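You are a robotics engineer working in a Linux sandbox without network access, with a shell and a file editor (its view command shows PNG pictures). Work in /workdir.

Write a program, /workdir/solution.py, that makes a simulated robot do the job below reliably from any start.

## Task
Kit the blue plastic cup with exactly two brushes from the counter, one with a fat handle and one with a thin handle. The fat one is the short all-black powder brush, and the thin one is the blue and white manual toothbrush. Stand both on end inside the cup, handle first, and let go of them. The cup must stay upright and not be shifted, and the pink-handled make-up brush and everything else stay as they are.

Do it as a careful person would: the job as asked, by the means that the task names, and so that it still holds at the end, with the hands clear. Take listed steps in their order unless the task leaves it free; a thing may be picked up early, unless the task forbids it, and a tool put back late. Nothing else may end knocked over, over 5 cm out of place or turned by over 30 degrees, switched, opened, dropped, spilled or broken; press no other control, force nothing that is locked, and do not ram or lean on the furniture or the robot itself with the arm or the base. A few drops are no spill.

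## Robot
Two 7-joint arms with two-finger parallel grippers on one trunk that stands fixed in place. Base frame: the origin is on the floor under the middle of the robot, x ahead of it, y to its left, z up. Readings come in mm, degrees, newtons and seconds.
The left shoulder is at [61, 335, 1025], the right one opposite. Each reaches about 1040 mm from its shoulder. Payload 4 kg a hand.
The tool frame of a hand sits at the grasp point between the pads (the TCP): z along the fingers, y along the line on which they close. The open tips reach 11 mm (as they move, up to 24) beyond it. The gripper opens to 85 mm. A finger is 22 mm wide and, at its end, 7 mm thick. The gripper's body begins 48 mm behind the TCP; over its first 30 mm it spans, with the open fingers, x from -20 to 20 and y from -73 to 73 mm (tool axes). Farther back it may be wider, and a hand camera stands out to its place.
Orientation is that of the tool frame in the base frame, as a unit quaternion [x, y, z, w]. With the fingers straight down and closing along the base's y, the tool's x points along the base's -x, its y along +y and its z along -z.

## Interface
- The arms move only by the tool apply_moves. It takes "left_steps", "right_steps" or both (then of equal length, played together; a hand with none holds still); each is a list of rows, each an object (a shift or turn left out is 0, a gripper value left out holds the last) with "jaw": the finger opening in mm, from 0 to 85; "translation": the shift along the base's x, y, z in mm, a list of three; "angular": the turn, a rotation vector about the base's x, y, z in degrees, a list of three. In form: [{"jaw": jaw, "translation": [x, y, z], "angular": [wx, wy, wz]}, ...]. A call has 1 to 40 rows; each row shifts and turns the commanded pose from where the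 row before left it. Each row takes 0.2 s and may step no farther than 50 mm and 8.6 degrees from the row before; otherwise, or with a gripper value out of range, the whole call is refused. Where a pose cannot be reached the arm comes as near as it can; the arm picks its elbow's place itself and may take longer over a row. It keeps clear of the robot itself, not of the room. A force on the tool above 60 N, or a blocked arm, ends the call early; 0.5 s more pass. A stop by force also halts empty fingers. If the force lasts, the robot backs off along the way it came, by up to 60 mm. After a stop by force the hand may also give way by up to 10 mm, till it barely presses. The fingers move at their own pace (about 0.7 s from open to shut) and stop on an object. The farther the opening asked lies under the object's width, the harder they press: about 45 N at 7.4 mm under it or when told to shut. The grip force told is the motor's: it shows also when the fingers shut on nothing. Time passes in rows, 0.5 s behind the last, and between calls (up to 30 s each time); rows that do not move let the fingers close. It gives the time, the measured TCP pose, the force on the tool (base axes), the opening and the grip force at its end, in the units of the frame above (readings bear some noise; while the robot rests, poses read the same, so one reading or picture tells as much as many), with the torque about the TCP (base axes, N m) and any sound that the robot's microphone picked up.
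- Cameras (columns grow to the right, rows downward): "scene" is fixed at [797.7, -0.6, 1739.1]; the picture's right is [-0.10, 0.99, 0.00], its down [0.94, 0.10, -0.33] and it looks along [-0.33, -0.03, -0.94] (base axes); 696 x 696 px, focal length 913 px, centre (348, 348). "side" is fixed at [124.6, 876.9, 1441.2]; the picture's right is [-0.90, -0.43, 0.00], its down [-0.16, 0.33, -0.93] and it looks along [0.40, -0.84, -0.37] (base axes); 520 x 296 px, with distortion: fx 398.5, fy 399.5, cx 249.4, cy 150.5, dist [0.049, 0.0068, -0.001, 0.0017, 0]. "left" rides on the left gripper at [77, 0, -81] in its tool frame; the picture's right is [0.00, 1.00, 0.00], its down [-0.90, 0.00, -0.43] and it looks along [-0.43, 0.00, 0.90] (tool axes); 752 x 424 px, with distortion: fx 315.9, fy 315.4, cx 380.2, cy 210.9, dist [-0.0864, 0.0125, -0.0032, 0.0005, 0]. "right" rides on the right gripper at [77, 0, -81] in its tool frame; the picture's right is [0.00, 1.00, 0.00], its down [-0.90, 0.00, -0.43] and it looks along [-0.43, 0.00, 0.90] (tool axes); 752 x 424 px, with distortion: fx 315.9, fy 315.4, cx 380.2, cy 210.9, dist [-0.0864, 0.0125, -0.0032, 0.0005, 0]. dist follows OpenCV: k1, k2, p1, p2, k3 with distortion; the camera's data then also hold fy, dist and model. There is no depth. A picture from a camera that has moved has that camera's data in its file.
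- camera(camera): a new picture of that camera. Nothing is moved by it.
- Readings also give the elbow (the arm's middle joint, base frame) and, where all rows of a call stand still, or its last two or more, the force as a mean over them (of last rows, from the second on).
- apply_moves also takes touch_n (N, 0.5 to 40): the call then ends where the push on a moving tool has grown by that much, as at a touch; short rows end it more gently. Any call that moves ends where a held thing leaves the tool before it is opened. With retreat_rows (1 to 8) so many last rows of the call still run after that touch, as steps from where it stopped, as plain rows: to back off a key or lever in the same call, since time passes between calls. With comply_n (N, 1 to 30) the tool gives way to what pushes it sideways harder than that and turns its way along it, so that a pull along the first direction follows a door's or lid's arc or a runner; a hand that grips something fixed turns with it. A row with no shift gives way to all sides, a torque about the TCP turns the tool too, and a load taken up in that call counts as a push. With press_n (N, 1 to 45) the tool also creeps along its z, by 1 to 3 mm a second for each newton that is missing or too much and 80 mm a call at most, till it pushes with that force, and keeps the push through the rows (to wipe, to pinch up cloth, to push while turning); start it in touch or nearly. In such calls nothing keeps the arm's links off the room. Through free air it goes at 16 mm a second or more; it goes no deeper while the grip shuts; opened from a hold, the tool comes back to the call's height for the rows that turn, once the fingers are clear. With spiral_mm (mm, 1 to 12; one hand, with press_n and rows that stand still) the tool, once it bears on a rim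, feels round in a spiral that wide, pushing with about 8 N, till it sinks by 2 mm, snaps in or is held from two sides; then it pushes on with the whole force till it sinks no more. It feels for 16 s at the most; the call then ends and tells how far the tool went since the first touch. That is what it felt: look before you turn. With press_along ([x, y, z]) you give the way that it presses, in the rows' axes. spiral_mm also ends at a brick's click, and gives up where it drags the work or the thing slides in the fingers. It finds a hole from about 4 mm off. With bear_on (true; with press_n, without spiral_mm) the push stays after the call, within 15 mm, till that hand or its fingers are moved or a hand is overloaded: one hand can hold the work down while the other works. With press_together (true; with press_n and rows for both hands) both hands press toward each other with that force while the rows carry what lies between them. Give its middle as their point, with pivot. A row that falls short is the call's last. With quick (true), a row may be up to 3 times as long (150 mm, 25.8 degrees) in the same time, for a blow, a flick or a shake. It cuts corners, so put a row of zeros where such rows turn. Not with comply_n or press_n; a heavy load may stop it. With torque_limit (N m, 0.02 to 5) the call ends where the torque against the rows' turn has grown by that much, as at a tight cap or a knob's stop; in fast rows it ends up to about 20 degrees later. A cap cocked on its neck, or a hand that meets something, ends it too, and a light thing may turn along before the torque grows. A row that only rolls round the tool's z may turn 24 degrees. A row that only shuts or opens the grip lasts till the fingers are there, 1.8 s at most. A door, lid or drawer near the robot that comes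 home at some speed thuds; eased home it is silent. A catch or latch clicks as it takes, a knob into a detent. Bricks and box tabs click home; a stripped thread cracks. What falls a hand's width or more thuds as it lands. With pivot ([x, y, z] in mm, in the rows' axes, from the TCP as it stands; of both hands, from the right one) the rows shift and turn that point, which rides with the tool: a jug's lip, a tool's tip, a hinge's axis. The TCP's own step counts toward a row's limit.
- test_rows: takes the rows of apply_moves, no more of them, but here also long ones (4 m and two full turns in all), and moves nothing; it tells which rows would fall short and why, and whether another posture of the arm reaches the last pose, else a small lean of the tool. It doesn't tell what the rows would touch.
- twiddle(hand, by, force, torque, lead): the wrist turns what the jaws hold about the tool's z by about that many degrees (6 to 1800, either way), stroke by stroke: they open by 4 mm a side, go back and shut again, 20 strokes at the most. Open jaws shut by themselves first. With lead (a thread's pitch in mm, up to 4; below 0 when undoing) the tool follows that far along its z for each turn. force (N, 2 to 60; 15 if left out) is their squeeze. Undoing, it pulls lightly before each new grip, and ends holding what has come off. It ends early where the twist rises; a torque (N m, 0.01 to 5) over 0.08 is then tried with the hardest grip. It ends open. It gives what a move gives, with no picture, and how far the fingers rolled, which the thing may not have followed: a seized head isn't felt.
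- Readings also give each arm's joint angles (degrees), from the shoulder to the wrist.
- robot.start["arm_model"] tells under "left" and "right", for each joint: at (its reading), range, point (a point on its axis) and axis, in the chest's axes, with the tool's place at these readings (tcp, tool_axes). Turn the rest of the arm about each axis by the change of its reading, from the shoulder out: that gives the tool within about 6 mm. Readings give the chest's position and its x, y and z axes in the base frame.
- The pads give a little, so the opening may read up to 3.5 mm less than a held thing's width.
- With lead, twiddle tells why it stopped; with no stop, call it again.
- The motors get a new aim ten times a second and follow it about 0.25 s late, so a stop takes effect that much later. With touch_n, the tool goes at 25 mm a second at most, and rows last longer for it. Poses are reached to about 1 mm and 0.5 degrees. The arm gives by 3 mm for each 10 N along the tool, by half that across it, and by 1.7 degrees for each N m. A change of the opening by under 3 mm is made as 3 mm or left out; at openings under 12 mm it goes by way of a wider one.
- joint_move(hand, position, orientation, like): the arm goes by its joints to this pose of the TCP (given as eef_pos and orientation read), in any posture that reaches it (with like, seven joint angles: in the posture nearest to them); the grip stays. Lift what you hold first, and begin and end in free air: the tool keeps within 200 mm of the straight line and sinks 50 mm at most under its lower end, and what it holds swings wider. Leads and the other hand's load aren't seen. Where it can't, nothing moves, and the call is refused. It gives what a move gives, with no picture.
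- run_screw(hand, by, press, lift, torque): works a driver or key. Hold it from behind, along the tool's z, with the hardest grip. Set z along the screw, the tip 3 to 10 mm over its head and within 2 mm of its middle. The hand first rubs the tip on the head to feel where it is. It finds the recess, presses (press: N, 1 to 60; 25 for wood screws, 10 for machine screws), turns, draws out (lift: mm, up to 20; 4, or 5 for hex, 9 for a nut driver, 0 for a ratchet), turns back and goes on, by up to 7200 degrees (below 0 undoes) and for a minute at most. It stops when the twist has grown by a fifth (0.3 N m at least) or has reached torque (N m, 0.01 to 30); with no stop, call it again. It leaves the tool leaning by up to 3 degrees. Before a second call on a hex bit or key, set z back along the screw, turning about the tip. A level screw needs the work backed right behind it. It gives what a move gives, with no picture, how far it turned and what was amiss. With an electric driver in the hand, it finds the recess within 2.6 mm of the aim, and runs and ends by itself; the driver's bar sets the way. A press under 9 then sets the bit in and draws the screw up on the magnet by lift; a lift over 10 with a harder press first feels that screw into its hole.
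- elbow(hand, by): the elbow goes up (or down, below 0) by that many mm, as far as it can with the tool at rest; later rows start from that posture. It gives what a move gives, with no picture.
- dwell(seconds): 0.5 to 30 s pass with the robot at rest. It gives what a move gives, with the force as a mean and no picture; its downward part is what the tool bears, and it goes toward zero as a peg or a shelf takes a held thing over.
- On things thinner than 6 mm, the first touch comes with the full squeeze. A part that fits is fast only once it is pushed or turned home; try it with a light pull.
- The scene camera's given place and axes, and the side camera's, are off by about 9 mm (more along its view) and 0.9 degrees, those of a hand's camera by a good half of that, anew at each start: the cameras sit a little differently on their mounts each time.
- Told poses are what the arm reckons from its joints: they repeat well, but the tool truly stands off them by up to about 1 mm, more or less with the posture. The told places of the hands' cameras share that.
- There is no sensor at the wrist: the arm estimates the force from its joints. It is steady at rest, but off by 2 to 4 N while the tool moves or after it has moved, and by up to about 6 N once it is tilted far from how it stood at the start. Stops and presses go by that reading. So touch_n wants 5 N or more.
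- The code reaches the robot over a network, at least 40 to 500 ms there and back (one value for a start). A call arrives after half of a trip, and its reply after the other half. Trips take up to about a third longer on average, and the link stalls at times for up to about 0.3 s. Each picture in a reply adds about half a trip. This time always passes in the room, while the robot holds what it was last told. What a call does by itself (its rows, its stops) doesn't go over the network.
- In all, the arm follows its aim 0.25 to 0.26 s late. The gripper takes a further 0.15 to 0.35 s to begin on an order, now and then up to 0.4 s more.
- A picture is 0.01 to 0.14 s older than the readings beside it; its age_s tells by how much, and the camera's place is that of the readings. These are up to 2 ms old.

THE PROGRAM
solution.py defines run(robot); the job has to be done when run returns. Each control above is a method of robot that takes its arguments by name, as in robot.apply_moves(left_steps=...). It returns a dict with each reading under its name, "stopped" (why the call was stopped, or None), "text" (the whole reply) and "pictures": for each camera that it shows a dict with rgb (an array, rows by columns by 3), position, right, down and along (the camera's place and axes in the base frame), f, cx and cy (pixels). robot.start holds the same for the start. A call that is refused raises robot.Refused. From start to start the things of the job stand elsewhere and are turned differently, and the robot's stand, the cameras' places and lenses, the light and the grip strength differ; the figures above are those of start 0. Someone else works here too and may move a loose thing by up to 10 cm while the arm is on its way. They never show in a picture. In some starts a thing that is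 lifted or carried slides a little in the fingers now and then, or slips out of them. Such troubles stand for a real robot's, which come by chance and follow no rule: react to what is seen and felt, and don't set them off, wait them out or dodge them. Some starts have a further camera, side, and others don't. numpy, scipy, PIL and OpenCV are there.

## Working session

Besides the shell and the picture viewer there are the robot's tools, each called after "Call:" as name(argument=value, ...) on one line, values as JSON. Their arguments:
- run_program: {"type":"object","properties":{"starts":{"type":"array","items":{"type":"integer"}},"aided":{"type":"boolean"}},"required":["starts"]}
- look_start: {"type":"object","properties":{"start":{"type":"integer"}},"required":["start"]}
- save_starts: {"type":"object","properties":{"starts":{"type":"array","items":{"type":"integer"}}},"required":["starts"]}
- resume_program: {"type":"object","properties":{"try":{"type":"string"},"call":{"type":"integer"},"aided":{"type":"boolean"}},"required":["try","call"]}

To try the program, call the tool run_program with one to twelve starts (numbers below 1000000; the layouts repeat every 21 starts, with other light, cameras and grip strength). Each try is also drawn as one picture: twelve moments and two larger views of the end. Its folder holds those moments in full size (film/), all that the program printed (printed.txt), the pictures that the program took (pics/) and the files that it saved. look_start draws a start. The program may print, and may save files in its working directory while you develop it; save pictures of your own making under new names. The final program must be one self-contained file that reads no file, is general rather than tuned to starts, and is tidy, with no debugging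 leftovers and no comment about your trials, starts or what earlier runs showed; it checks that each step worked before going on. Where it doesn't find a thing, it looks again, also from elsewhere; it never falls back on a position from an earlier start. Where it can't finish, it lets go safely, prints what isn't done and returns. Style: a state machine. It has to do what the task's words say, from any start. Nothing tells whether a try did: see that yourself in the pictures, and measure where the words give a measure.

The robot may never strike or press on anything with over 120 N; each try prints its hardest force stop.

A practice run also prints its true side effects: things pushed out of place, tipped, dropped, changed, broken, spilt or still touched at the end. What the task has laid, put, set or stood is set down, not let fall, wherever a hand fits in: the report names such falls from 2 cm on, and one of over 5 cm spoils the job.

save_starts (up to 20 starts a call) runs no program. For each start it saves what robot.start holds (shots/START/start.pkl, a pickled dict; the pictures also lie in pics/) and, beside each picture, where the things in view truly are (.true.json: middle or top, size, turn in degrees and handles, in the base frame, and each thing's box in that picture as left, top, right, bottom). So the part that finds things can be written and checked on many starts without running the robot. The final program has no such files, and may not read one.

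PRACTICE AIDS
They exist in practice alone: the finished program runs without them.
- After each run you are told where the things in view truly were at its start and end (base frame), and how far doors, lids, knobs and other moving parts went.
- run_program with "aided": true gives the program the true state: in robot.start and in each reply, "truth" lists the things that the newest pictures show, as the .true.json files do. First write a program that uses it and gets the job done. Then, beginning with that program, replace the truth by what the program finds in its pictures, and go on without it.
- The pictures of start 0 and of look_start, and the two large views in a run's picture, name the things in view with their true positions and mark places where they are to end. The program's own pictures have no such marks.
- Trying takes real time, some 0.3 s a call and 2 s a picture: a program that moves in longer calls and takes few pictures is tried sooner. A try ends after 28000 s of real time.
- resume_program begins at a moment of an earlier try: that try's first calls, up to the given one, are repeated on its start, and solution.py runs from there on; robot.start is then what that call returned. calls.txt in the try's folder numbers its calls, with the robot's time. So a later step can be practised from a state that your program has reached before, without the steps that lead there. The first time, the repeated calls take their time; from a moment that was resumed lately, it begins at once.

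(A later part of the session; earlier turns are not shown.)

```bash
cd /workdir && cat src/c_vision.py src/d_find.py
```

```text
# ---------------------------------------------------------------- vision

class View:
    """One picture, with its camera's pose and the maps that things are found in."""

    def __init__(self, picture, correction=np.eye(4)):
        axes = np.column_stack([picture['right'], picture['down'], picture['along']])
        self.frame = pose(picture['position'], Rotation.from_matrix(axes).as_matrix()) @ correction
        self.to_camera = np.linalg.inv(self.frame)
        self.focal = np.array([picture['f'], picture.get('fy', picture['f'])])
        self.centre = np.array([picture['cx'], picture['cy']]) - 0.5
        self.lens = np.array(picture.get('dist', np.zeros(5)), float)
        rgb = cv2.GaussianBlur(np.asarray(picture['rgb'], np.float32), (0, 0), 0.7)
        pixels = rgb[::4, ::4].reshape(-1, 3)
        bright = pixels[pixels.sum(1) >= np.percentile(pixels.sum(1), 70)]
        self.rgb = rgb / np.maximum(np.median(bright, 0), 1)
        red, green, blue = cv2.split(self.rgb)
        light = self.rgb.mean(2)
        blueness = (blue - red) / (light + 0.2)
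        self.maps = {
            'dark': 1 - light,
            'cup': blueness,
            'blue': 3 * blueness,
            'black': 1 - np.sqrt(self.rgb.max(2)) - np.clip(blue - red, 0, 0.5),
            'colour': cv2.merge([light, 2 * blueness, 2 * (green - light) / (light + 0.2)]),
        }
        self.clear = np.ones(rgb.shape[:2], np.float32)

    def project(self, points):
        """Where points fall, in pixels from the middle of a picture free of distortion."""
        local = moved(self.to_camera, points)
        return self.focal * local[..., :2] / np.maximum(local[..., 2:], 5.0)

    def distort(self, spots):
        x, y = np.moveaxis(spots / self.focal, -1, 0)
        k1, k2, p1, p2, k3 = self.lens
        r2 = np.minimum(x * x + y * y, 3)
        gain = 1 + r2 * (k1 + r2 * (k2 + r2 * k3))
        bent = [x * gain + 2 * p1 * x * y + p2 * (r2 + 2 * x * x),
                y * gain + 2 * p2 * x * y + p1 * (r2 + 2 * y * y)]
        return np.clip(np.stack(bent, -1) * self.focal + self.centre, -5000, 5000)

    def sample(self, image, spots):
        """The image's values at a 2-D array of projected spots; 0 outside the picture."""
        return cv2.remap(image, self.distort(spots).astype(np.float32), None, cv2.INTER_LINEAR)

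    def ray(self, pixel):
        matrix = np.array([[self.focal[0], 0, self.centre[0]], [0, self.focal[1], self.centre[1]], [0, 0, 1]])
        spot = cv2.undistortPoints(np.array([[pixel]], float), matrix, self.lens).ravel()
        return unit(self.frame[:3, :3] @ np.append(spot, 1))

    def cover(self, parts, frame, margin=0):
        """The mask of what these convex parts cover in the picture, and of margin pixels round it."""
        mask = np.zeros(self.clear.shape, np.uint8)
        for part in parts:
            points = moved(frame, part)
            if moved(self.to_camera, points)[:, 2].max() < 30:
                continue
            hull = cv2.convexHull(self.project(points).astype(np.float32))[:, 0]
            rim = np.linspace(hull, np.roll(hull, -1, 0), 6, endpoint=False, axis=1).reshape(-1, 2)
            cv2.fillPoly(mask, [self.distort(rim).round().astype(np.int32)], 1)
        return cv2.dilate(mask, disc(margin)) > 0

    def without(self, mask):
        """The same view, with the masked pixels not to be trusted."""
        view = copy(self)
        view.clear = self.clear * ~mask
        return view


def disc(radius):
    return cv2.getStructuringElement(cv2.MORPH_ELLIPSE, (2 * radius + 1, 2 * radius + 1))


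def outline(view, parts, frame, spacing=4.0):
    """Points on the silhouette of a set of convex parts, and its outward normals in the picture."""
    rims = []
    for part in parts:
        spots = view.project(moved(frame, part))
        corners = cv2.convexHull(spots.astype(np.float32), returnPoints=False)[:, 0]
        sides = np.roll(spots[corners], -1, 0) - spots[corners]
        lengths = np.linalg.norm(sides, axis=1) + 1e-9
        normals = sides[:, ::-1] * (1, -1) / lengths[:, None]
        ends = np.cumsum(lengths)
        along = np.arange(spacing / 2, ends[-1], max(spacing, ends[-1] / 300))
        side = np.searchsorted(ends, along)
        back = ((ends[side] - along) / lengths[side])[:, None]
        points = part[corners[side]] * back + part[np.roll(corners, -1)[side]] * (1 - back)
        rims.append((points, normals[side], normals, np.sum(normals * spots[corners], 1)))
    points, normals = np.vstack([rim[0] for rim in rims]), np.vstack([rim[1] for rim in rims])
    outside = view.project(moved(frame, points)) + 2 * normals
    free = np.all([(outside @ rim[2].T > rim[3]).any(1) for rim in rims], 0)
    return points[free], normals[free]


def find_edges(view, parts, frame, channel, reach):
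    """Search across the visible outline for steps in a map.

    Gives the outline's points and normals, how far out each step lies, and which were found.
    """
    points, normals = outline(view, parts, frame)
    spots = view.project(moved(frame, points))
    if len(points):
        seen = view.sample(view.clear, spots[:, None] + np.array([[-2], [2]]) * normals[:, None]).min(1) > 0.99
        points, normals, spots = points[seen], normals[seen], spots[seen]
    if not len(points):
        return points, normals, np.zeros(0), np.zeros(0, bool)
    offsets = np.arange(-reach - 2, reach + 2.1, 0.5)
    lines = spots[:, None] + offsets[:, None] * normals[:, None]
    tangents = normals[:, None, ::-1] * (1, -1)
    values = np.mean([view.sample(view.maps[channel], lines + t * tangents) for t in (-1.5, 0, 1.5)], 0)
    clear = view.sample(view.clear, lines) > 0.99
    steps = values[:, :-6] - values[:, 6:]
    if steps.ndim == 3:
        steps = np.linalg.norm(steps, axis=2)
    steps = steps * clear[:, :-6] * clear[:, 6:]
    offsets = offsets[3:-3]
    rows = np.arange(len(points))
    best = 1 + np.argmax((steps * np.exp(-0.5 * (offsets / (reach + 1)) ** 2))[:, 1:-1], 1)
    before, peak, after = (steps[rows, best + k] for k in (-1, 0, 1))
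    fine = np.clip(0.5 * (before - after) / np.minimum(before - 2 * peak + after, -1e-6), -1, 1)
    return points, normals, offsets[best] + 0.5 * fine, peak > 0.1


Fit = namedtuple('Fit', 'values frame share count score')


def fit_outline(sightings, place, start, sigma, reaches, prior=None):
    """Fit the pose place(values) so that the parts' outlines lie on edges in the pictures.

    sightings(pose) lists what to match, as (view, parts, map). The values are held to prior
    (else to start) within sigma. The result tells how many of the visible outline points,
    and what share of them, fit well.
    """
    values, sigma = np.array(start, float), np.array(sigma, float)
    prior = values.copy() if prior is None else prior
    for reach in reaches:
        frame = place(values)
        nearby = [place(values + 0.01 * step) for step in np.eye(len(values))]
        slopes, misses, visible = [], [], 0
        for view, parts, channel in sightings(frame):
            points, normals, offsets, found = find_edges(view, parts, frame, channel, reach)
            points, normals, visible = points[found], normals[found], visible + len(found)
            spots = view.project(moved(frame, points))
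            slopes.append(np.column_stack(
                [np.sum((view.project(moved(f, points)) - spots) * normals, 1) / 0.01 for f in nearby]))
            misses.append(offsets[found])
        slopes, misses = np.vstack(slopes), np.concatenate(misses)
        change = np.zeros(len(values))
        for scale in (reach, reach / 2, reach / 4, reach / 4):
            weights = 0.3 / (1 + ((misses - slopes @ change) / scale) ** 2) ** 2
            change = np.linalg.solve(slopes.T @ (slopes * weights[:, None]) + np.diag(sigma ** -2),
                                     slopes.T @ (weights * misses) + (prior - values) / sigma ** 2)
        values += change
    count = int(np.sum(np.abs(misses - slopes @ change) < 1.5))
    share = count / max(visible, 1)
    return Fit(values, place(values), share, count, share * count)


def best_fit(sightings, place, starts, sigma, reaches, prior=None):
    fits = [fit_outline(sightings, place, start, sigma, reaches, prior) for start in starts]
    return max(fits, key=lambda fit: fit.score)


# ---------------------------------------------------------------- finding things

CLEARLY_BETTER = 8.0      # lead in score by which a fit overrules what was expected
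CELL = 2.0
GRID = np.stack(np.meshgrid(np.arange(440, 1120, CELL), np.arange(-660, 660, CELL), indexing='ij'), -1)


def mount_correction(shots):
    """How a hand's camera sits off its told place, from (picture, finger gap) pairs; or None."""
    sightings = []
    for picture, gap in shots:
        view = View(picture)
        view.to_camera = np.eye(4)
        sightings.append((view, finger_parts(gap)[:10], 'dark'))
    tool = np.linalg.inv(CAMERA_IN_TOOL)
    starts = [(x, y, z, 0, 0, 0) for x, y, z in product((-4, 4), (-4, 4), (-10, 0, 10))]
    fit = best_fit(lambda _: sightings, lambda v: pose(v[:3], turn(v[3:])) @ tool, starts,
                   (3.5, 3.5, 7, 0.3, 0.3, 0.3), (20, 12, 8, 5, 3, 2, 2), np.zeros(6))
    return np.linalg.inv(fit.frame @ CAMERA_IN_TOOL) if fit.share > 0.5 else None


def find_cup(views, counter=None):
    """The middle of the upright cup's base, or None. Its height is measured unless given."""
    starts = []
    for view in views:
        mask = cv2.morphologyEx(np.uint8(view.maps['cup'] * view.clear > 0.3), cv2.MORPH_OPEN, disc(3))
        _, _, stats, middles = cv2.connectedComponentsWithStats(mask)
        for area, middle in sorted(zip(stats[1:, 4], map(tuple, middles[1:])))[-2:]:
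            origin, ray = view.frame[:3, 3], view.ray(middle)
            if area < 800 or ray[2] > -0.1:
                continue
            if counter is None:
                seen = view.cover(CUP_PARTS, pose(origin + 300 * ray - UP * CUP_HEIGHT / 2)).sum()
                ranges = 300 * np.sqrt(seen / area) * np.array([1, 0.9, 0.8])
                starts += [origin + r * ray - UP * CUP_HEIGHT / 2 for r in ranges]
            else:
                base = origin + ray * (counter + CUP_HEIGHT / 2 - origin[2]) / ray[2] - UP * CUP_HEIGHT / 2
                starts += [base + shift for shift in ([0, 0, 0], *(20 * heading(a) for a in range(0, 360, 90)))]
    if not starts:
        return None
    fit = best_fit(lambda _: [(view, CUP_PARTS, 'cup') for view in views], pose, starts,
                   (30, 30, 30 if counter is None else 0.5), (24, 12, 6, 3, 3))
    return fit.values if fit.share > 0.5 and fit.count > 30 else None


def from_above(view, image, height):
    """An image laid out on the grid at this height, and where on the grid it can be trusted."""
    spots = view.project(np.dstack([GRID, np.full(GRID.shape[:2], height)]))
    return view.sample(image, spots), view.sample(view.clear, spots) > 0.99


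def lying_template(brush, azimuth):
    """A filter that gives the contrast between a lying brush's area and its surroundings."""
    half = int(brush.length / 2 / CELL) + 6
    x, y = np.mgrid[-half:half + 1, -half:half + 1] * CELL
    cos, sin, _ = heading(azimuth)
    station, across = x * cos + y * sin + brush.length / 2, np.abs(y * cos - x * sin)
    off = np.maximum(across - brush.radius(station), np.abs(station - brush.length / 2) - brush.length / 2)
    inside, around = off <= 0, (off > 3) & (off < 10)
    return np.float32(inside / inside.sum() - around / around.sum())


def colour_levels(views, brush, frame):
    """How strongly a lying brush's handle, and the most marked part of its head, show in its map."""
    handle = moved(frame, brush.spine[brush.spine[:, 2] < 0.6 * brush.length])
    head = moved(frame, block(*[np.linspace(-12, 12, 13)] * 3) + UP * (brush.length - 13))
    levels = [[np.percentile(view.sample(view.maps[brush.lying_map] * view.clear, view.project(points[None])), share)
               for points, share in ((handle, 60), (head, 97))] for view in views]
    return np.max(levels, 0)


def brush_sightings(views, brush, channel):
    """What to match of a brush in a given pose: its outline, and those marks that face a camera."""
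    def sightings(frame):
        for view in views:
            yield view, brush.parts, channel
            facing = unit(view.frame[:3, 3] - moved(frame, UP * brush.length / 2)) @ frame[:3, :3]
            for mark_map, axis, corners in brush.marks:
                if abs(facing[axis]) > 0.4:
                    yield view, [corners * np.where(np.arange(3) == axis, np.sign(facing), 1)], mark_map
    return sightings


def find_lying(views, brush, counter):
    """The pose of the brush where it lies on the counter, or None."""
    layers = [from_above(view, view.maps[brush.lying_map], counter + np.mean(brush.rest)) for view in views]
    seen = np.sum([trusted for _, trusted in layers], 0)
    plan = np.float32(np.sum([image * trusted for image, trusted in layers], 0) / np.maximum(seen, 1))
    ridges = cv2.morphologyEx(cv2.GaussianBlur(np.clip(plan, -0.1, 0.7), (0, 0), 0.7), cv2.MORPH_TOPHAT, disc(12))
    azimuths = np.arange(0, 360, 5)
    scores = np.array([cv2.filter2D(ridges, -1, lying_template(brush, a)) for a in azimuths])
    best = scores.max(0)
    peaks = np.argwhere((best == cv2.dilate(best, disc(15))) & (best > 0.06))
    fits = []
    for i, j in sorted(peaks, key=lambda peak: -best[tuple(peak)])[:4]:
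        for azimuth in azimuths[scores[:, i, j].argmax()] + np.array([0, 180]):
            starts = [(*(GRID[i, j] + slide * heading(azimuth)[:2]), azimuth, counter, roll)
                      for slide in (-14, -7, 0, 7, 14) for roll in brush.rolls]
            fit = best_fit(brush_sightings(views, brush, brush.lying_map), lambda v: brush.lying(v[:2], *v[2:]),
                           starts, (10, 10, 5, 0.5, 1), (8, 6, 4, 3))
            if fit.share > 0.5 and fit.count > 35 and np.all(colour_levels(views, brush, fit.frame) > brush.levels):
                fits.append((fit.share * best[i, j], fit.frame))
    return max(fits, key=lambda entry: entry[0])[1] if fits else None


def lies_at(view, brush, lying):
    """Whether the brush still lies in this pose."""
    fit = fit_outline(brush_sightings([view], brush, brush.lying_map), lambda v: shifted(lying, v), (0, 0, 0),
                      (3, 3, 1), (10, 6, 5))
    return fit.share > 0.4 and np.linalg.norm(fit.values) < 5


def find_held(views, brush, tool, held):
    """The brush's pose in the tool frame: held, slightly mended, unless another fits clearly better; or None."""
    pivot = moved(held, UP * (held[:3, 2] @ (UP * 15 - held[:3, 3])))

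    def place(values):
        frame = turned(held @ pose(UP * values[3], turn(UP * values[7])), pivot, values[:3])
        return tool @ shifted(frame, values[4:7])

    sightings = brush_sightings(views, brush, brush.raised_map)
    same = fit_outline(sightings, place, np.zeros(8), (1, 1, 1, 1.5, 1, 0.7, 1, 3), (4, 3, 2, 2))
    starts = [(0, angle, 0, slide, 0, 0, 0, roll)
              for angle in range(-48, 49, 6) for slide in (-9, 0, 9) for roll in brush.rolls]
    slid = best_fit(sightings, place, starts, (1.5, 6, 1.5, 6, 2, 0.7, 2, 3), (7, 5, 3, 2))
    fit = slid if slid.score > same.score + CLEARLY_BETTER else same
    return np.linalg.inv(tool) @ fit.frame if fit.share > 0.5 and fit.count > 25 else None


def find_standing(views, brush, cup, expected):
    """The brush's pose where it stands on its foot in the cup, or None."""
    def place(values):
        foot = cup + (values[0], values[1], CUP_FLOOR + values[4])
        swing = turn_between(expected[:3, 2], unit(cup + (values[2], values[3], CUP_HEIGHT) - foot))
        return pose(foot, turn(swing) @ expected[:3, :3] @ turn(UP * values[5]))

    foot = (expected[:3, 3] - cup)[:2]
    rims = [(CUP_RIM_RADIUS - CUP_WALL - brush.radius(CUP_HEIGHT)) * heading(a)[:2] for a in range(0, 360, 15)]
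    rims.append((moved(expected, UP * CUP_HEIGHT) - cup)[:2])
    sightings, sigma = brush_sightings(views, brush, brush.raised_map), (3, 3, 10, 10, 1.5, 20)
    same = best_fit(sightings, place, [(*foot, *rim, 0, roll) for rim in rims for roll in brush.rolls],
                    sigma, (8, 5, 4, 3))
    slid = best_fit(sightings, place, [(*-0.6 * rim, *rim, 0, 0) for rim in rims], sigma, (8, 5, 4, 3))
    fit = slid if slid.score > same.score + CLEARLY_BETTER else same
    inside = np.hypot(*fit.values[:2]) < CUP_BASE_RADIUS and np.hypot(*fit.values[2:4]) < CUP_RIM_RADIUS
    return fit.frame if inside and fit.share > 0.45 and fit.count > 25 else None
```

```bash
cd /workdir && cat src/e_scene.py src/f_plan.py src/g_rig.py
```

```text
# ---------------------------------------------------------------- the scene

CLUTTER_HEIGHT = 45.0


def grid_distances(mask):
    return np.minimum(cv2.distanceTransform(np.uint8(~mask), cv2.DIST_L2, 5), 1000) * CELL


def on_grid(image, points):
    cells = np.rint((points[..., :2] - GRID[0, 0]) / CELL).astype(int)
    return image[np.clip(cells[..., 0], 0, image.shape[0] - 1), np.clip(cells[..., 1], 0, image.shape[1] - 1)]


def rod_room(points, brush, frame):
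    """Distances from points to the surface of a brush."""
    offsets = points - frame[:3, 3]
    station = np.clip(offsets @ frame[:3, 2], 0, brush.length)
    return np.linalg.norm(offsets - station[..., None] * frame[:3, 2], axis=-1) - brush.radius(station)


class Scene:
    """The counter and what is on it, as last seen."""

    def __init__(self):
        self.heights = []         # measures of the height of its top
        self.counter = None       # the height that is gone by
        self.cup = None           # middle of the cup's base
        self.standing = {}        # poses of the brushes that stand in the cup
        self.top = np.zeros(GRID.shape[:2], bool)
        self.taken = np.zeros(GRID.shape[:2], bool)
        self.to_edge = self.to_clutter = None

    def note_height(self, height):
        self.heights.append(height)
        self.counter = np.median(self.heights)

    def move_cup(self, cup):
        self.standing = {brush: shifted(frame, cup - self.cup) for brush, frame in self.standing.items()}
        self.cup = cup

    def map_top(self, views):
        """Take the counter's extent from the largest bright patch in the views."""
        layers = [from_above(view, view.maps['dark'], self.counter) for view in views]
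        bright = np.any([trusted & (dark < 0.18) for dark, trusted in layers], 0)
        patches = cv2.morphologyEx(np.uint8(bright), cv2.MORPH_OPEN, disc(5))
        _, labels, stats, _ = cv2.connectedComponentsWithStats(patches)
        hull = cv2.convexHull(cv2.findNonZero(np.uint8(labels == 1 + stats[1:, 4].argmax())))
        self.top = cv2.fillConvexPoly(np.zeros_like(patches), hull, 1) > 0
        self.to_edge = grid_distances(~self.top)

    def map_clutter(self, views, brush, lying):
        """Mark what lies on the counter besides this brush, wherever the views show it."""
        bare, seen = np.zeros((2, *self.top.shape), bool)
        for view in views:
            view = view.without(view.cover(brush.parts, lying, 8))
            colour, trusted = from_above(view, view.maps['colour'], self.counter + 10)
            bare |= trusted & (colour[..., 0] > 0.4) & (np.linalg.norm(colour[..., 1:], axis=2) < 0.2)
            seen |= trusted
        cells = np.dstack([GRID, np.full(self.top.shape, self.counter + 10)])
        taken = np.where(seen, ~bare, self.taken) & self.top & (rod_room(cells, brush, lying) > 12)
        self.taken = cv2.morphologyEx(np.uint8(taken), cv2.MORPH_OPEN, np.ones((2, 2))) > 0
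        self.to_clutter = grid_distances(self.taken)

    def summit(self):
        """The height of the cup's rim, or of what stands out of it."""
        tips = [moved(frame, UP * brush.length)[2] + 3 for brush, frame in self.standing.items()]
        return max([self.counter + CUP_HEIGHT, *tips])

    def cup_room(self, points):
        """Distances from points to the cup's wall and to the brushes that stand in it."""
        offsets = points - self.cup.astype(np.float32)
        height = np.clip(offsets[..., 2], 0, CUP_HEIGHT - CUP_WALL / 2)
        wall = CUP_BASE_RADIUS - CUP_WALL / 2 + (CUP_RIM_RADIUS - CUP_BASE_RADIUS) * height / CUP_HEIGHT
        room = np.hypot(np.hypot(offsets[..., 0], offsets[..., 1]) - wall, offsets[..., 2] - height) - CUP_WALL / 2
        for brush, frame in self.standing.items():
            room = np.minimum(room, rod_room(points, brush, frame))
        return room

    def room(self, points):
        """Distances from points to everything on the counter."""
        over = np.maximum(points[..., 2] - self.counter - CLUTTER_HEIGHT, 0)
        return np.minimum(np.hypot(on_grid(self.to_clutter, points), over), self.cup_room(points))


# ---------------------------------------------------------------- planning

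SIDES = {'left': 1, 'right': -1}
WRIST_SETBACK, ARM_REACH, WRIST_BEND = 310.0, 718.0, 112.0
SKIM = 1.0            # how near the finger tips come to the counter
WORST_INSERTION = 10.0
LEAST_ROOM = 4.0      # the least distance between the hand and things on the counter

Grasp = namedtuple('Grasp', 'hand backward station dip skew')
Grip = namedtuple('Grip', 'tool held opening')
Insertion = namedtuple('Insertion', 'cost azimuth values tools')


def other(hand):
    return 'right' if hand == 'left' else 'left'


def arm_vector(hand, tool):
    """From the shoulder to the wrist."""
    return tool[..., :3, 3] - WRIST_SETBACK * tool[..., :3, 2] - (61, 335 * SIDES[hand], 1025)


def in_reach(hand, tool):
    arm = arm_vector(hand, tool)
    return 300 < np.linalg.norm(arm) <= ARM_REACH and unit(arm) @ tool[:3, 2] > np.cos(np.radians(WRIST_BEND))


def drawn_in(hand, tool):
    """The pose, drawn level towards the shoulder as far as the arm's length demands."""
    arm = arm_vector(hand, tool)
    excess = np.hypot(*arm[:2]) - np.sqrt(max((ARM_REACH + 4) ** 2 - arm[2] ** 2, 0))
    return shifted(tool, -max(excess, 0) * unit(arm * (1, 1, 0)))


def lowest_point(tool, gap):
    return moved(tool, np.vstack(pad_corners(gap)))[:, 2].min()


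def holding(held, foot, direction, towards):
    """Tool poses that put a held brush at foot and along direction, the fingers leaning towards."""
    def axes(main, second):
        side = unit(np.cross(main, second))
        return np.stack([main, side, np.cross(main, side)], -1)

    rotation = axes(direction, towards) @ axes(held[:3, 2], UP).T
    return pose(foot - rotation @ held[:3, 3], rotation)


def grip_of(grasp, brush, lying, counter):
    """The tool's pose for a grasp, and the brush's pose in it once the jaws have turned it into line."""
    along = unit(lying[:3, 2] * (1, 1, 0))
    rotation = pointing(azimuth_of(along if grasp.backward else -along), grasp.dip)
    pad = block(np.linspace(-11, 11, 23), [0], tip_reach(brush.widths[0]) - np.arange(38)) @ rotation.T
    height = counter + SKIM - pad[:, 2].min()
    end = moved(lying, UP * grasp.station)
    contact = pad[pad[:, 2] + height <= end[2]] @ along
    tool = pose((end - along * contact.max()) * (1, 1, 0) + UP * height, rotation)
    opening = brush.opening + np.ptp(contact) * np.tan(np.radians(abs(grasp.skew)))
    skewed = turned(tool, end - along * np.ptp(contact) / 2, UP * grasp.skew)
    return Grip(skewed, np.linalg.inv(tool) @ lying, round(opening))


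def hand_room(scene, hand, tool, opening):
    """How near the hand comes to anything on its way down to this pose."""
    way = [drawn_in(hand, shifted(tool, UP * lift)) for lift in (0, 25, 50, 85, 130)]
    return scene.room(spread(way, hand_points(opening))).min()


def grip_room(scene, hand, grip, brush, lying):
    """As hand_room, but 0 out of reach or where the jaws would swing the brush into something."""
    if not in_reach(hand, grip.tool):
        return 0
    swing = np.linspace(lying, grip.tool @ grip.held, 4)
    rooms = (scene.room(spread(swing, brush.spine)) - brush.radii).min(1)
    if rooms.min() < min(rooms[0], 5) - 1:
        return 0
    return hand_room(scene, hand, grip.tool, grip.opening)


def rank_grasps(scene, brush, lying):
    """(cost, grasp, grip) of each grasp that has room, the best first."""
    ranked = []
    dips = (brush.dip, 35, 56, 64, 76, 90)
    skews = (0, -10, 10, -20, 20, -32, 32)
    for grasp in map(Grasp._make, product(SIDES, (False, True), brush.stations, dips, skews)):
        grip = grip_of(grasp, brush, lying, scene.counter)
        room = grip_room(scene, grasp.hand, grip, brush, lying)
        if room >= LEAST_ROOM:
            cost = (0.12 * abs(grasp.station - brush.stations[0]) + 0.1 * abs(grasp.dip - brush.dip)
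                    + 0.15 * abs(grasp.skew) + 0.6 * max(12 - room, 0)
                    + 0.004 * abs(grip.tool[1, 3] - 335 * SIDES[grasp.hand]))
            ranked.append((cost, grasp, grip))
    return sorted(ranked, key=lambda entry: entry[0])


def insertions(scene, hand, brush, held, azimuth, values):
    """Costs and tool poses, from the top down, of ways to lower a held brush into the cup.

    A row of values is: the foot's last place ahead of and beside the cup's middle, its last
    height over the floor, the brush's last lean ahead and sideways, and how much farther
    back it leans at the top, which shortens the reach.
    """
    level = np.array([heading(azimuth), heading(azimuth + 90)])
    foot = scene.cup + values[:, :2] @ level + (CUP_FLOOR + values[:, 2:3]) * UP
    shares = np.array([1, 0.8, 0.6, 0.4, 0.24, 0.12, 0])[:, None, None]
    axes = unit(UP + np.tan(np.radians(values[:, 3:5] - shares * values[:, 5:] * (1, 0))) @ level)
    feet = foot + shares * axes[-1] * (scene.summit() + 18 - foot[:, 2:]) / axes[-1, :, 2:]
    tools = holding(held, feet, axes, level[0])

    spines = feet[:, :, None] + axes[:, :, None] * brush.spine[:, 2:]
    room = (scene.cup_room(spines) - np.maximum.accumulate(brush.radii)).min((0, 2))
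    points = hand_points(brush.release)
    fingers, body = points[points[:, 2] > -62], spread(tools[-1], points[points[:, 2] <= -62][::3])
    for tool in (*tools[-3:], shifted(tools[-1], -20 * tools[-1, :, :3, 2])):
        room = np.minimum(room, scene.cup_room(spread(tool, fingers)).min(1))
    room = np.minimum(room, np.minimum(scene.room(body), body[..., 2] - scene.counter).min(1) - 4)
    stretch = np.linalg.norm(arm_vector(hand, tools), axis=2).max(0) - ARM_REACH
    cost = (np.maximum(6.5 - room, 0) + 4 * np.maximum(2.5 - room, 0) + np.maximum(stretch + 4, 0)
            + np.abs(values - (0, 0, 2, brush.lean, 0, 0)) @ (0, 0, 0.3, 0.1, 0.02, 0.04))
    return cost, tools


def insertion_at(scene, hand, brush, held, azimuth, values):
    cost, tools = insertions(scene, hand, brush, held, azimuth, values[None])
    return Insertion(cost[0], azimuth, values, list(tools[:, 0]))


def best_insertion(scene, hand, brush, held, azimuth):
    """The cheapest insertion with the fingers pointing towards azimuth, by a narrowing search."""
    random = np.random.default_rng(0)
    low, high = np.array([-17, -17, 2, -20, -16, 0]), np.array([17, 17, 14, 20, 16, 30])
    values = random.uniform(low, high, (400, 6))
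    for scatter in (0.2, 0.14, 0.1, 0.07, 0.05, 0.035, 0.02, 0):
        best = values[np.argsort(insertions(scene, hand, brush, held, azimuth, values)[0])[:6]]
        tries = np.repeat(best, 12, 0) + scatter * (high - low) * random.normal(size=(72, 6))
        values = np.vstack([best, np.clip(tries, low, high)])
    return insertion_at(scene, hand, brush, held, azimuth, values[0])


def rank_insertions(scene, hand, brush, held, swings=(-18, 18, -35, 35, 0, -55)):
    """Usable insertions from several sides, the best first."""
    outward = azimuth_of(scene.cup - (61, 335 * SIDES[hand], 0))
    found = [(best_insertion(scene, hand, brush, held, outward + SIDES[hand] * swing), 0.15 * k)
             for k, swing in enumerate(swings)]
    return [way for way, _ in sorted(found, key=lambda entry: entry[0].cost + entry[1]) if way.cost < WORST_INSERTION]


def direct_grasps(scene, brush, grasps):
    """Those of the ranked grasps that lead straight into the cup, the best first."""
    costs, found = {}, []
    for cost, grasp, grip in grasps:
        if found and cost > min(entry[0] for entry in found):
            break
        if not grasp.backward:
            kind = grasp._replace(skew=0)
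            if kind not in costs:
                ways = rank_insertions(scene, grasp.hand, brush, grip.held, (-18, 18))
                costs[kind] = ways[0].cost if ways else None
            if costs[kind] is not None:
                found.append((cost + costs[kind], grasp, grip))
    return sorted(found, key=lambda entry: entry[0])


def free_places(scene, brush, near):
    """Poses in which the brush would lie on bare counter, the nearest to the pose near first."""
    middle = moved(near, UP * brush.length / 2)[:2]
    spots = GRID[::12, ::12][scene.to_edge[::12, ::12] > 40]
    places = np.array([brush.lying(spot, azimuth, scene.counter) for spot in spots if distance(spot, middle) < 350
                       for azimuth in range(0, 360, 30)])
    spines = spread(places, brush.spine)
    free = (scene.room(spines).min(1) > 35) & (on_grid(scene.to_edge, spines).min(1) > 30)
    return places[free][np.argsort(np.linalg.norm(spines - moved(near, brush.spine), axis=2).mean(1)[free])]


def handy_places(scene, brush, near):
    """Those free places from which a plain grasp leads straight into the cup."""
    plain = [Grasp(hand, False, brush.stations[0], brush.dip, 0) for hand in SIDES]
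    plain = [grasp for grasp in plain if rank_insertions(
        scene, grasp.hand, brush, grip_of(grasp, brush, near, scene.counter).held, (-18, 18))]
    for place in free_places(scene, brush, near):
        grips = [(grasp.hand, grip_of(grasp, brush, place, scene.counter)) for grasp in plain]
        if any(in_reach(hand, shifted(grip.tool, (20, 0, 0))) and grip_room(scene, hand, grip, brush, place) > 12
               for hand, grip in grips):
            yield place


def layings(scene, hand, brush, held, places):
    """Tool poses, in reach and with room, that lay the held brush in one of these places."""
    for place in places:
        tool = holding(held, place[:3, 3], place[:3, 2], -UP)
        sunk = scene.counter + SKIM - lowest_point(tool, brush.widths[0])
        tool = shifted(tool, UP * max(sunk, 0))
        if in_reach(hand, tool) and hand_room(scene, hand, tool, brush.opening) > 10:
            yield tool


def camera_at(position, azimuth, dip):
    rotation = pointing(azimuth, dip)
    return pose(position - rotation @ CAMERA_IN_TOOL[:3, 3], rotation)


def side_views(scene, hand, azimuth):
    """Poses from which this hand sees the cup from beside the other one, which points to azimuth."""
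    for back, swing in product((230, 280, 340), (75, 62, 90, 105, 50)):
        look = azimuth - SIDES[hand] * swing
        tool = camera_at(scene.cup - back * heading(look) + 340 * UP, look, 18)
        if in_reach(hand, tool):
            yield tool


def top_view(scene, hand):
    """The pose from which this hand looks down into the cup."""
    outward = azimuth_of(scene.cup - (61, 335 * SIDES[hand], 0))
    return drawn_in(hand, camera_at(scene.cup - 15 * heading(outward) + 335 * UP, outward, 45))


# ---------------------------------------------------------------- the arms

CRUISE_HEIGHT = 220.0     # of the TCP over the counter
EASY_WRIST = 145.0        # an angle of the last joint that is well short of its stop
TOUCH_FORCE = 7.0
MOST_ROWS = 40


class Setback(Exception):
    """A move could not be made, or was cut short."""


def swing_and_roll(start, goal):
    """The turn that brings one pose's z onto the other's, and the roll about z that is left."""
    swing = turn_between(start[:3, 2], goal[:3, 2])
    rest = (turn(swing) @ start[:3, :3]).T @ goal[:3, :3]
    return swing, np.degrees(np.arctan2(rest[1, 0], rest[0, 0]))


def line(start, goal, step, more_roll=0):
    """Poses a row apart on the straight way to goal."""
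    swing, roll = swing_and_roll(start, goal)
    roll += more_roll
    shift = goal[:3, 3] - start[:3, 3]
    count = int(max(np.linalg.norm(shift) / step, np.hypot(np.linalg.norm(swing), roll) / min(8, step / 3))) + 1
    return [pose(start[:3, 3] + share * shift, turn(share * swing) @ start[:3, :3] @ turn(UP * share * roll))
            for share in np.arange(1, count + 1) / count]


def through(start, goals, step):
    return [frame for a, b in zip([start, *goals], goals) for frame in line(a, b, step)]


def rows_of(start, path):
    return [{'translation': (b[:3, 3] - a[:3, 3]).tolist(),
             'angular': Rotation.from_matrix(b[:3, :3] @ a[:3, :3].T).as_rotvec(degrees=True).tolist()}
            for a, b in zip([start, *path], path)]


class Rig:
    """Both arms and their cameras, by the hand's name."""

    def __init__(self, robot):
        self.robot = robot
        self.readings = robot.start
        self.corrections = {}

    def tool(self, hand):
        rotation = Rotation.from_quat(self.readings[f'{hand}_orientation']).as_matrix()
        return pose(self.readings[f'{hand}_eef_pos'], rotation)

    def gap(self, hand):
        return self.readings[f'{hand}_finger_gap']

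    def play(self, hand, rows, **options):
        """Run the rows, and tell why they were stopped, if they were."""
        for first in range(0, len(rows), MOST_ROWS):
            self.readings = self.robot.apply_moves(**{f'{hand}_steps': rows[first:first + MOST_ROWS]}, **options)
            if self.readings['stopped']:
                return self.readings['stopped']
        return None

    def set_jaw(self, hand, gap):
        if abs(self.gap(hand) - gap) > 1:
            self.play(hand, [{'jaw': float(gap)}])

    def follow(self, hand, path, slack=10):
        stopped = self.play(hand, rows_of(self.tool(hand), path) + [{}])
        if stopped or distance(self.tool(hand)[:3, 3], path[-1][:3, 3]) > slack:
            raise Setback(stopped or f'the {hand} hand fell short')

    def move(self, hand, *goals, step=25, slack=10):
        self.follow(hand, through(self.tool(hand), goals, step), slack)

    def feel(self, hand, *goals):
        """Move slowly through the goals, and tell whether a touch ended the move."""
        start = self.tool(hand)
        return bool(self.play(hand, rows_of(start, through(start, goals, 6)), touch_n=TOUCH_FORCE))

    def can_follow(self, hand, path, then=()):
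        """Whether the arm can go along the path, and then on to each of some further poses."""
        sparse = path[::-int(np.ceil(len(path) / (MOST_ROWS - len(then))))][::-1]
        reply = self.robot.test_rows(**{f'{hand}_steps': rows_of(self.tool(hand), [*sparse, *then])})
        return 'every row is in reach' in reply['text']

    def risen(self, hand, height):
        """The hand's pose raised to height and rolled clear of the wrist's stop, and the wrist's angle there."""
        start, wound = self.tool(hand), SIDES[hand] * self.readings[f'{hand}_joint angles'][6]
        rise = max(height - start[2, 3], 0)
        roll = np.clip(np.clip(wound, -EASY_WRIST, EASY_WRIST) - wound, -rise / 2, rise / 2)
        return rolled(shifted(start, UP * rise), roll), wound + roll

    def route(self, hand, goal, cruise, then=(), step=40):
        """A way up to the cruise height, across and down to goal; None if the arm can't go it and then on."""
        height = max(cruise, goal[2, 3])
        up, wound = self.risen(hand, height)
        over = shifted(goal, UP * (height - goal[2, 3]))
        roll = swing_and_roll(up, goal)[1]
        for more in sorted((0, -360 * np.sign(roll)), key=lambda k: abs(wound + roll + k) + 0.3 * abs(roll + k)):
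            path = line(self.tool(hand), up, step) + line(up, over, step, more) + line(over, goal, step)
            path = [drawn_in(hand, frame) for frame in path]
            if self.can_follow(hand, path, then):
                return path
        return None

    def jump(self, hand, goal, cruise):
        """Rise, then go to goal by the joints, in whatever posture reaches it."""
        self.move(hand, drawn_in(hand, self.risen(hand, cruise + 90)[0]), slack=30)
        self.readings = self.robot.joint_move(hand=hand, position=goal[:3, 3].tolist(),
                                              orientation=Rotation.from_matrix(goal[:3, :3]).as_quat().tolist())

    def picture(self, hand):
        return self.robot.camera(camera=hand)['pictures'][hand]

    def calibrate(self, hand):
        """Find how the hand's camera sits on its mount, by where the fingers show in it."""
        shots = []
        for gap in (25, 85):
            self.set_jaw(hand, gap)
            shots.append((self.picture(hand), self.gap(hand)))
        correction = mount_correction(shots)
        if correction is not None:
            self.corrections[hand] = correction

    def view(self, hand):
        """A new view from the hand's camera, with both hands masked out."""
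        view = View(self.picture(hand), self.corrections[hand])
        mask = view.cover(HAND_PARTS, self.tool(other(hand)), 3)
        for each in SIDES:
            mask |= view.cover(finger_parts(self.gap(each)), self.tool(each), 3)
        return view.without(mask)
```

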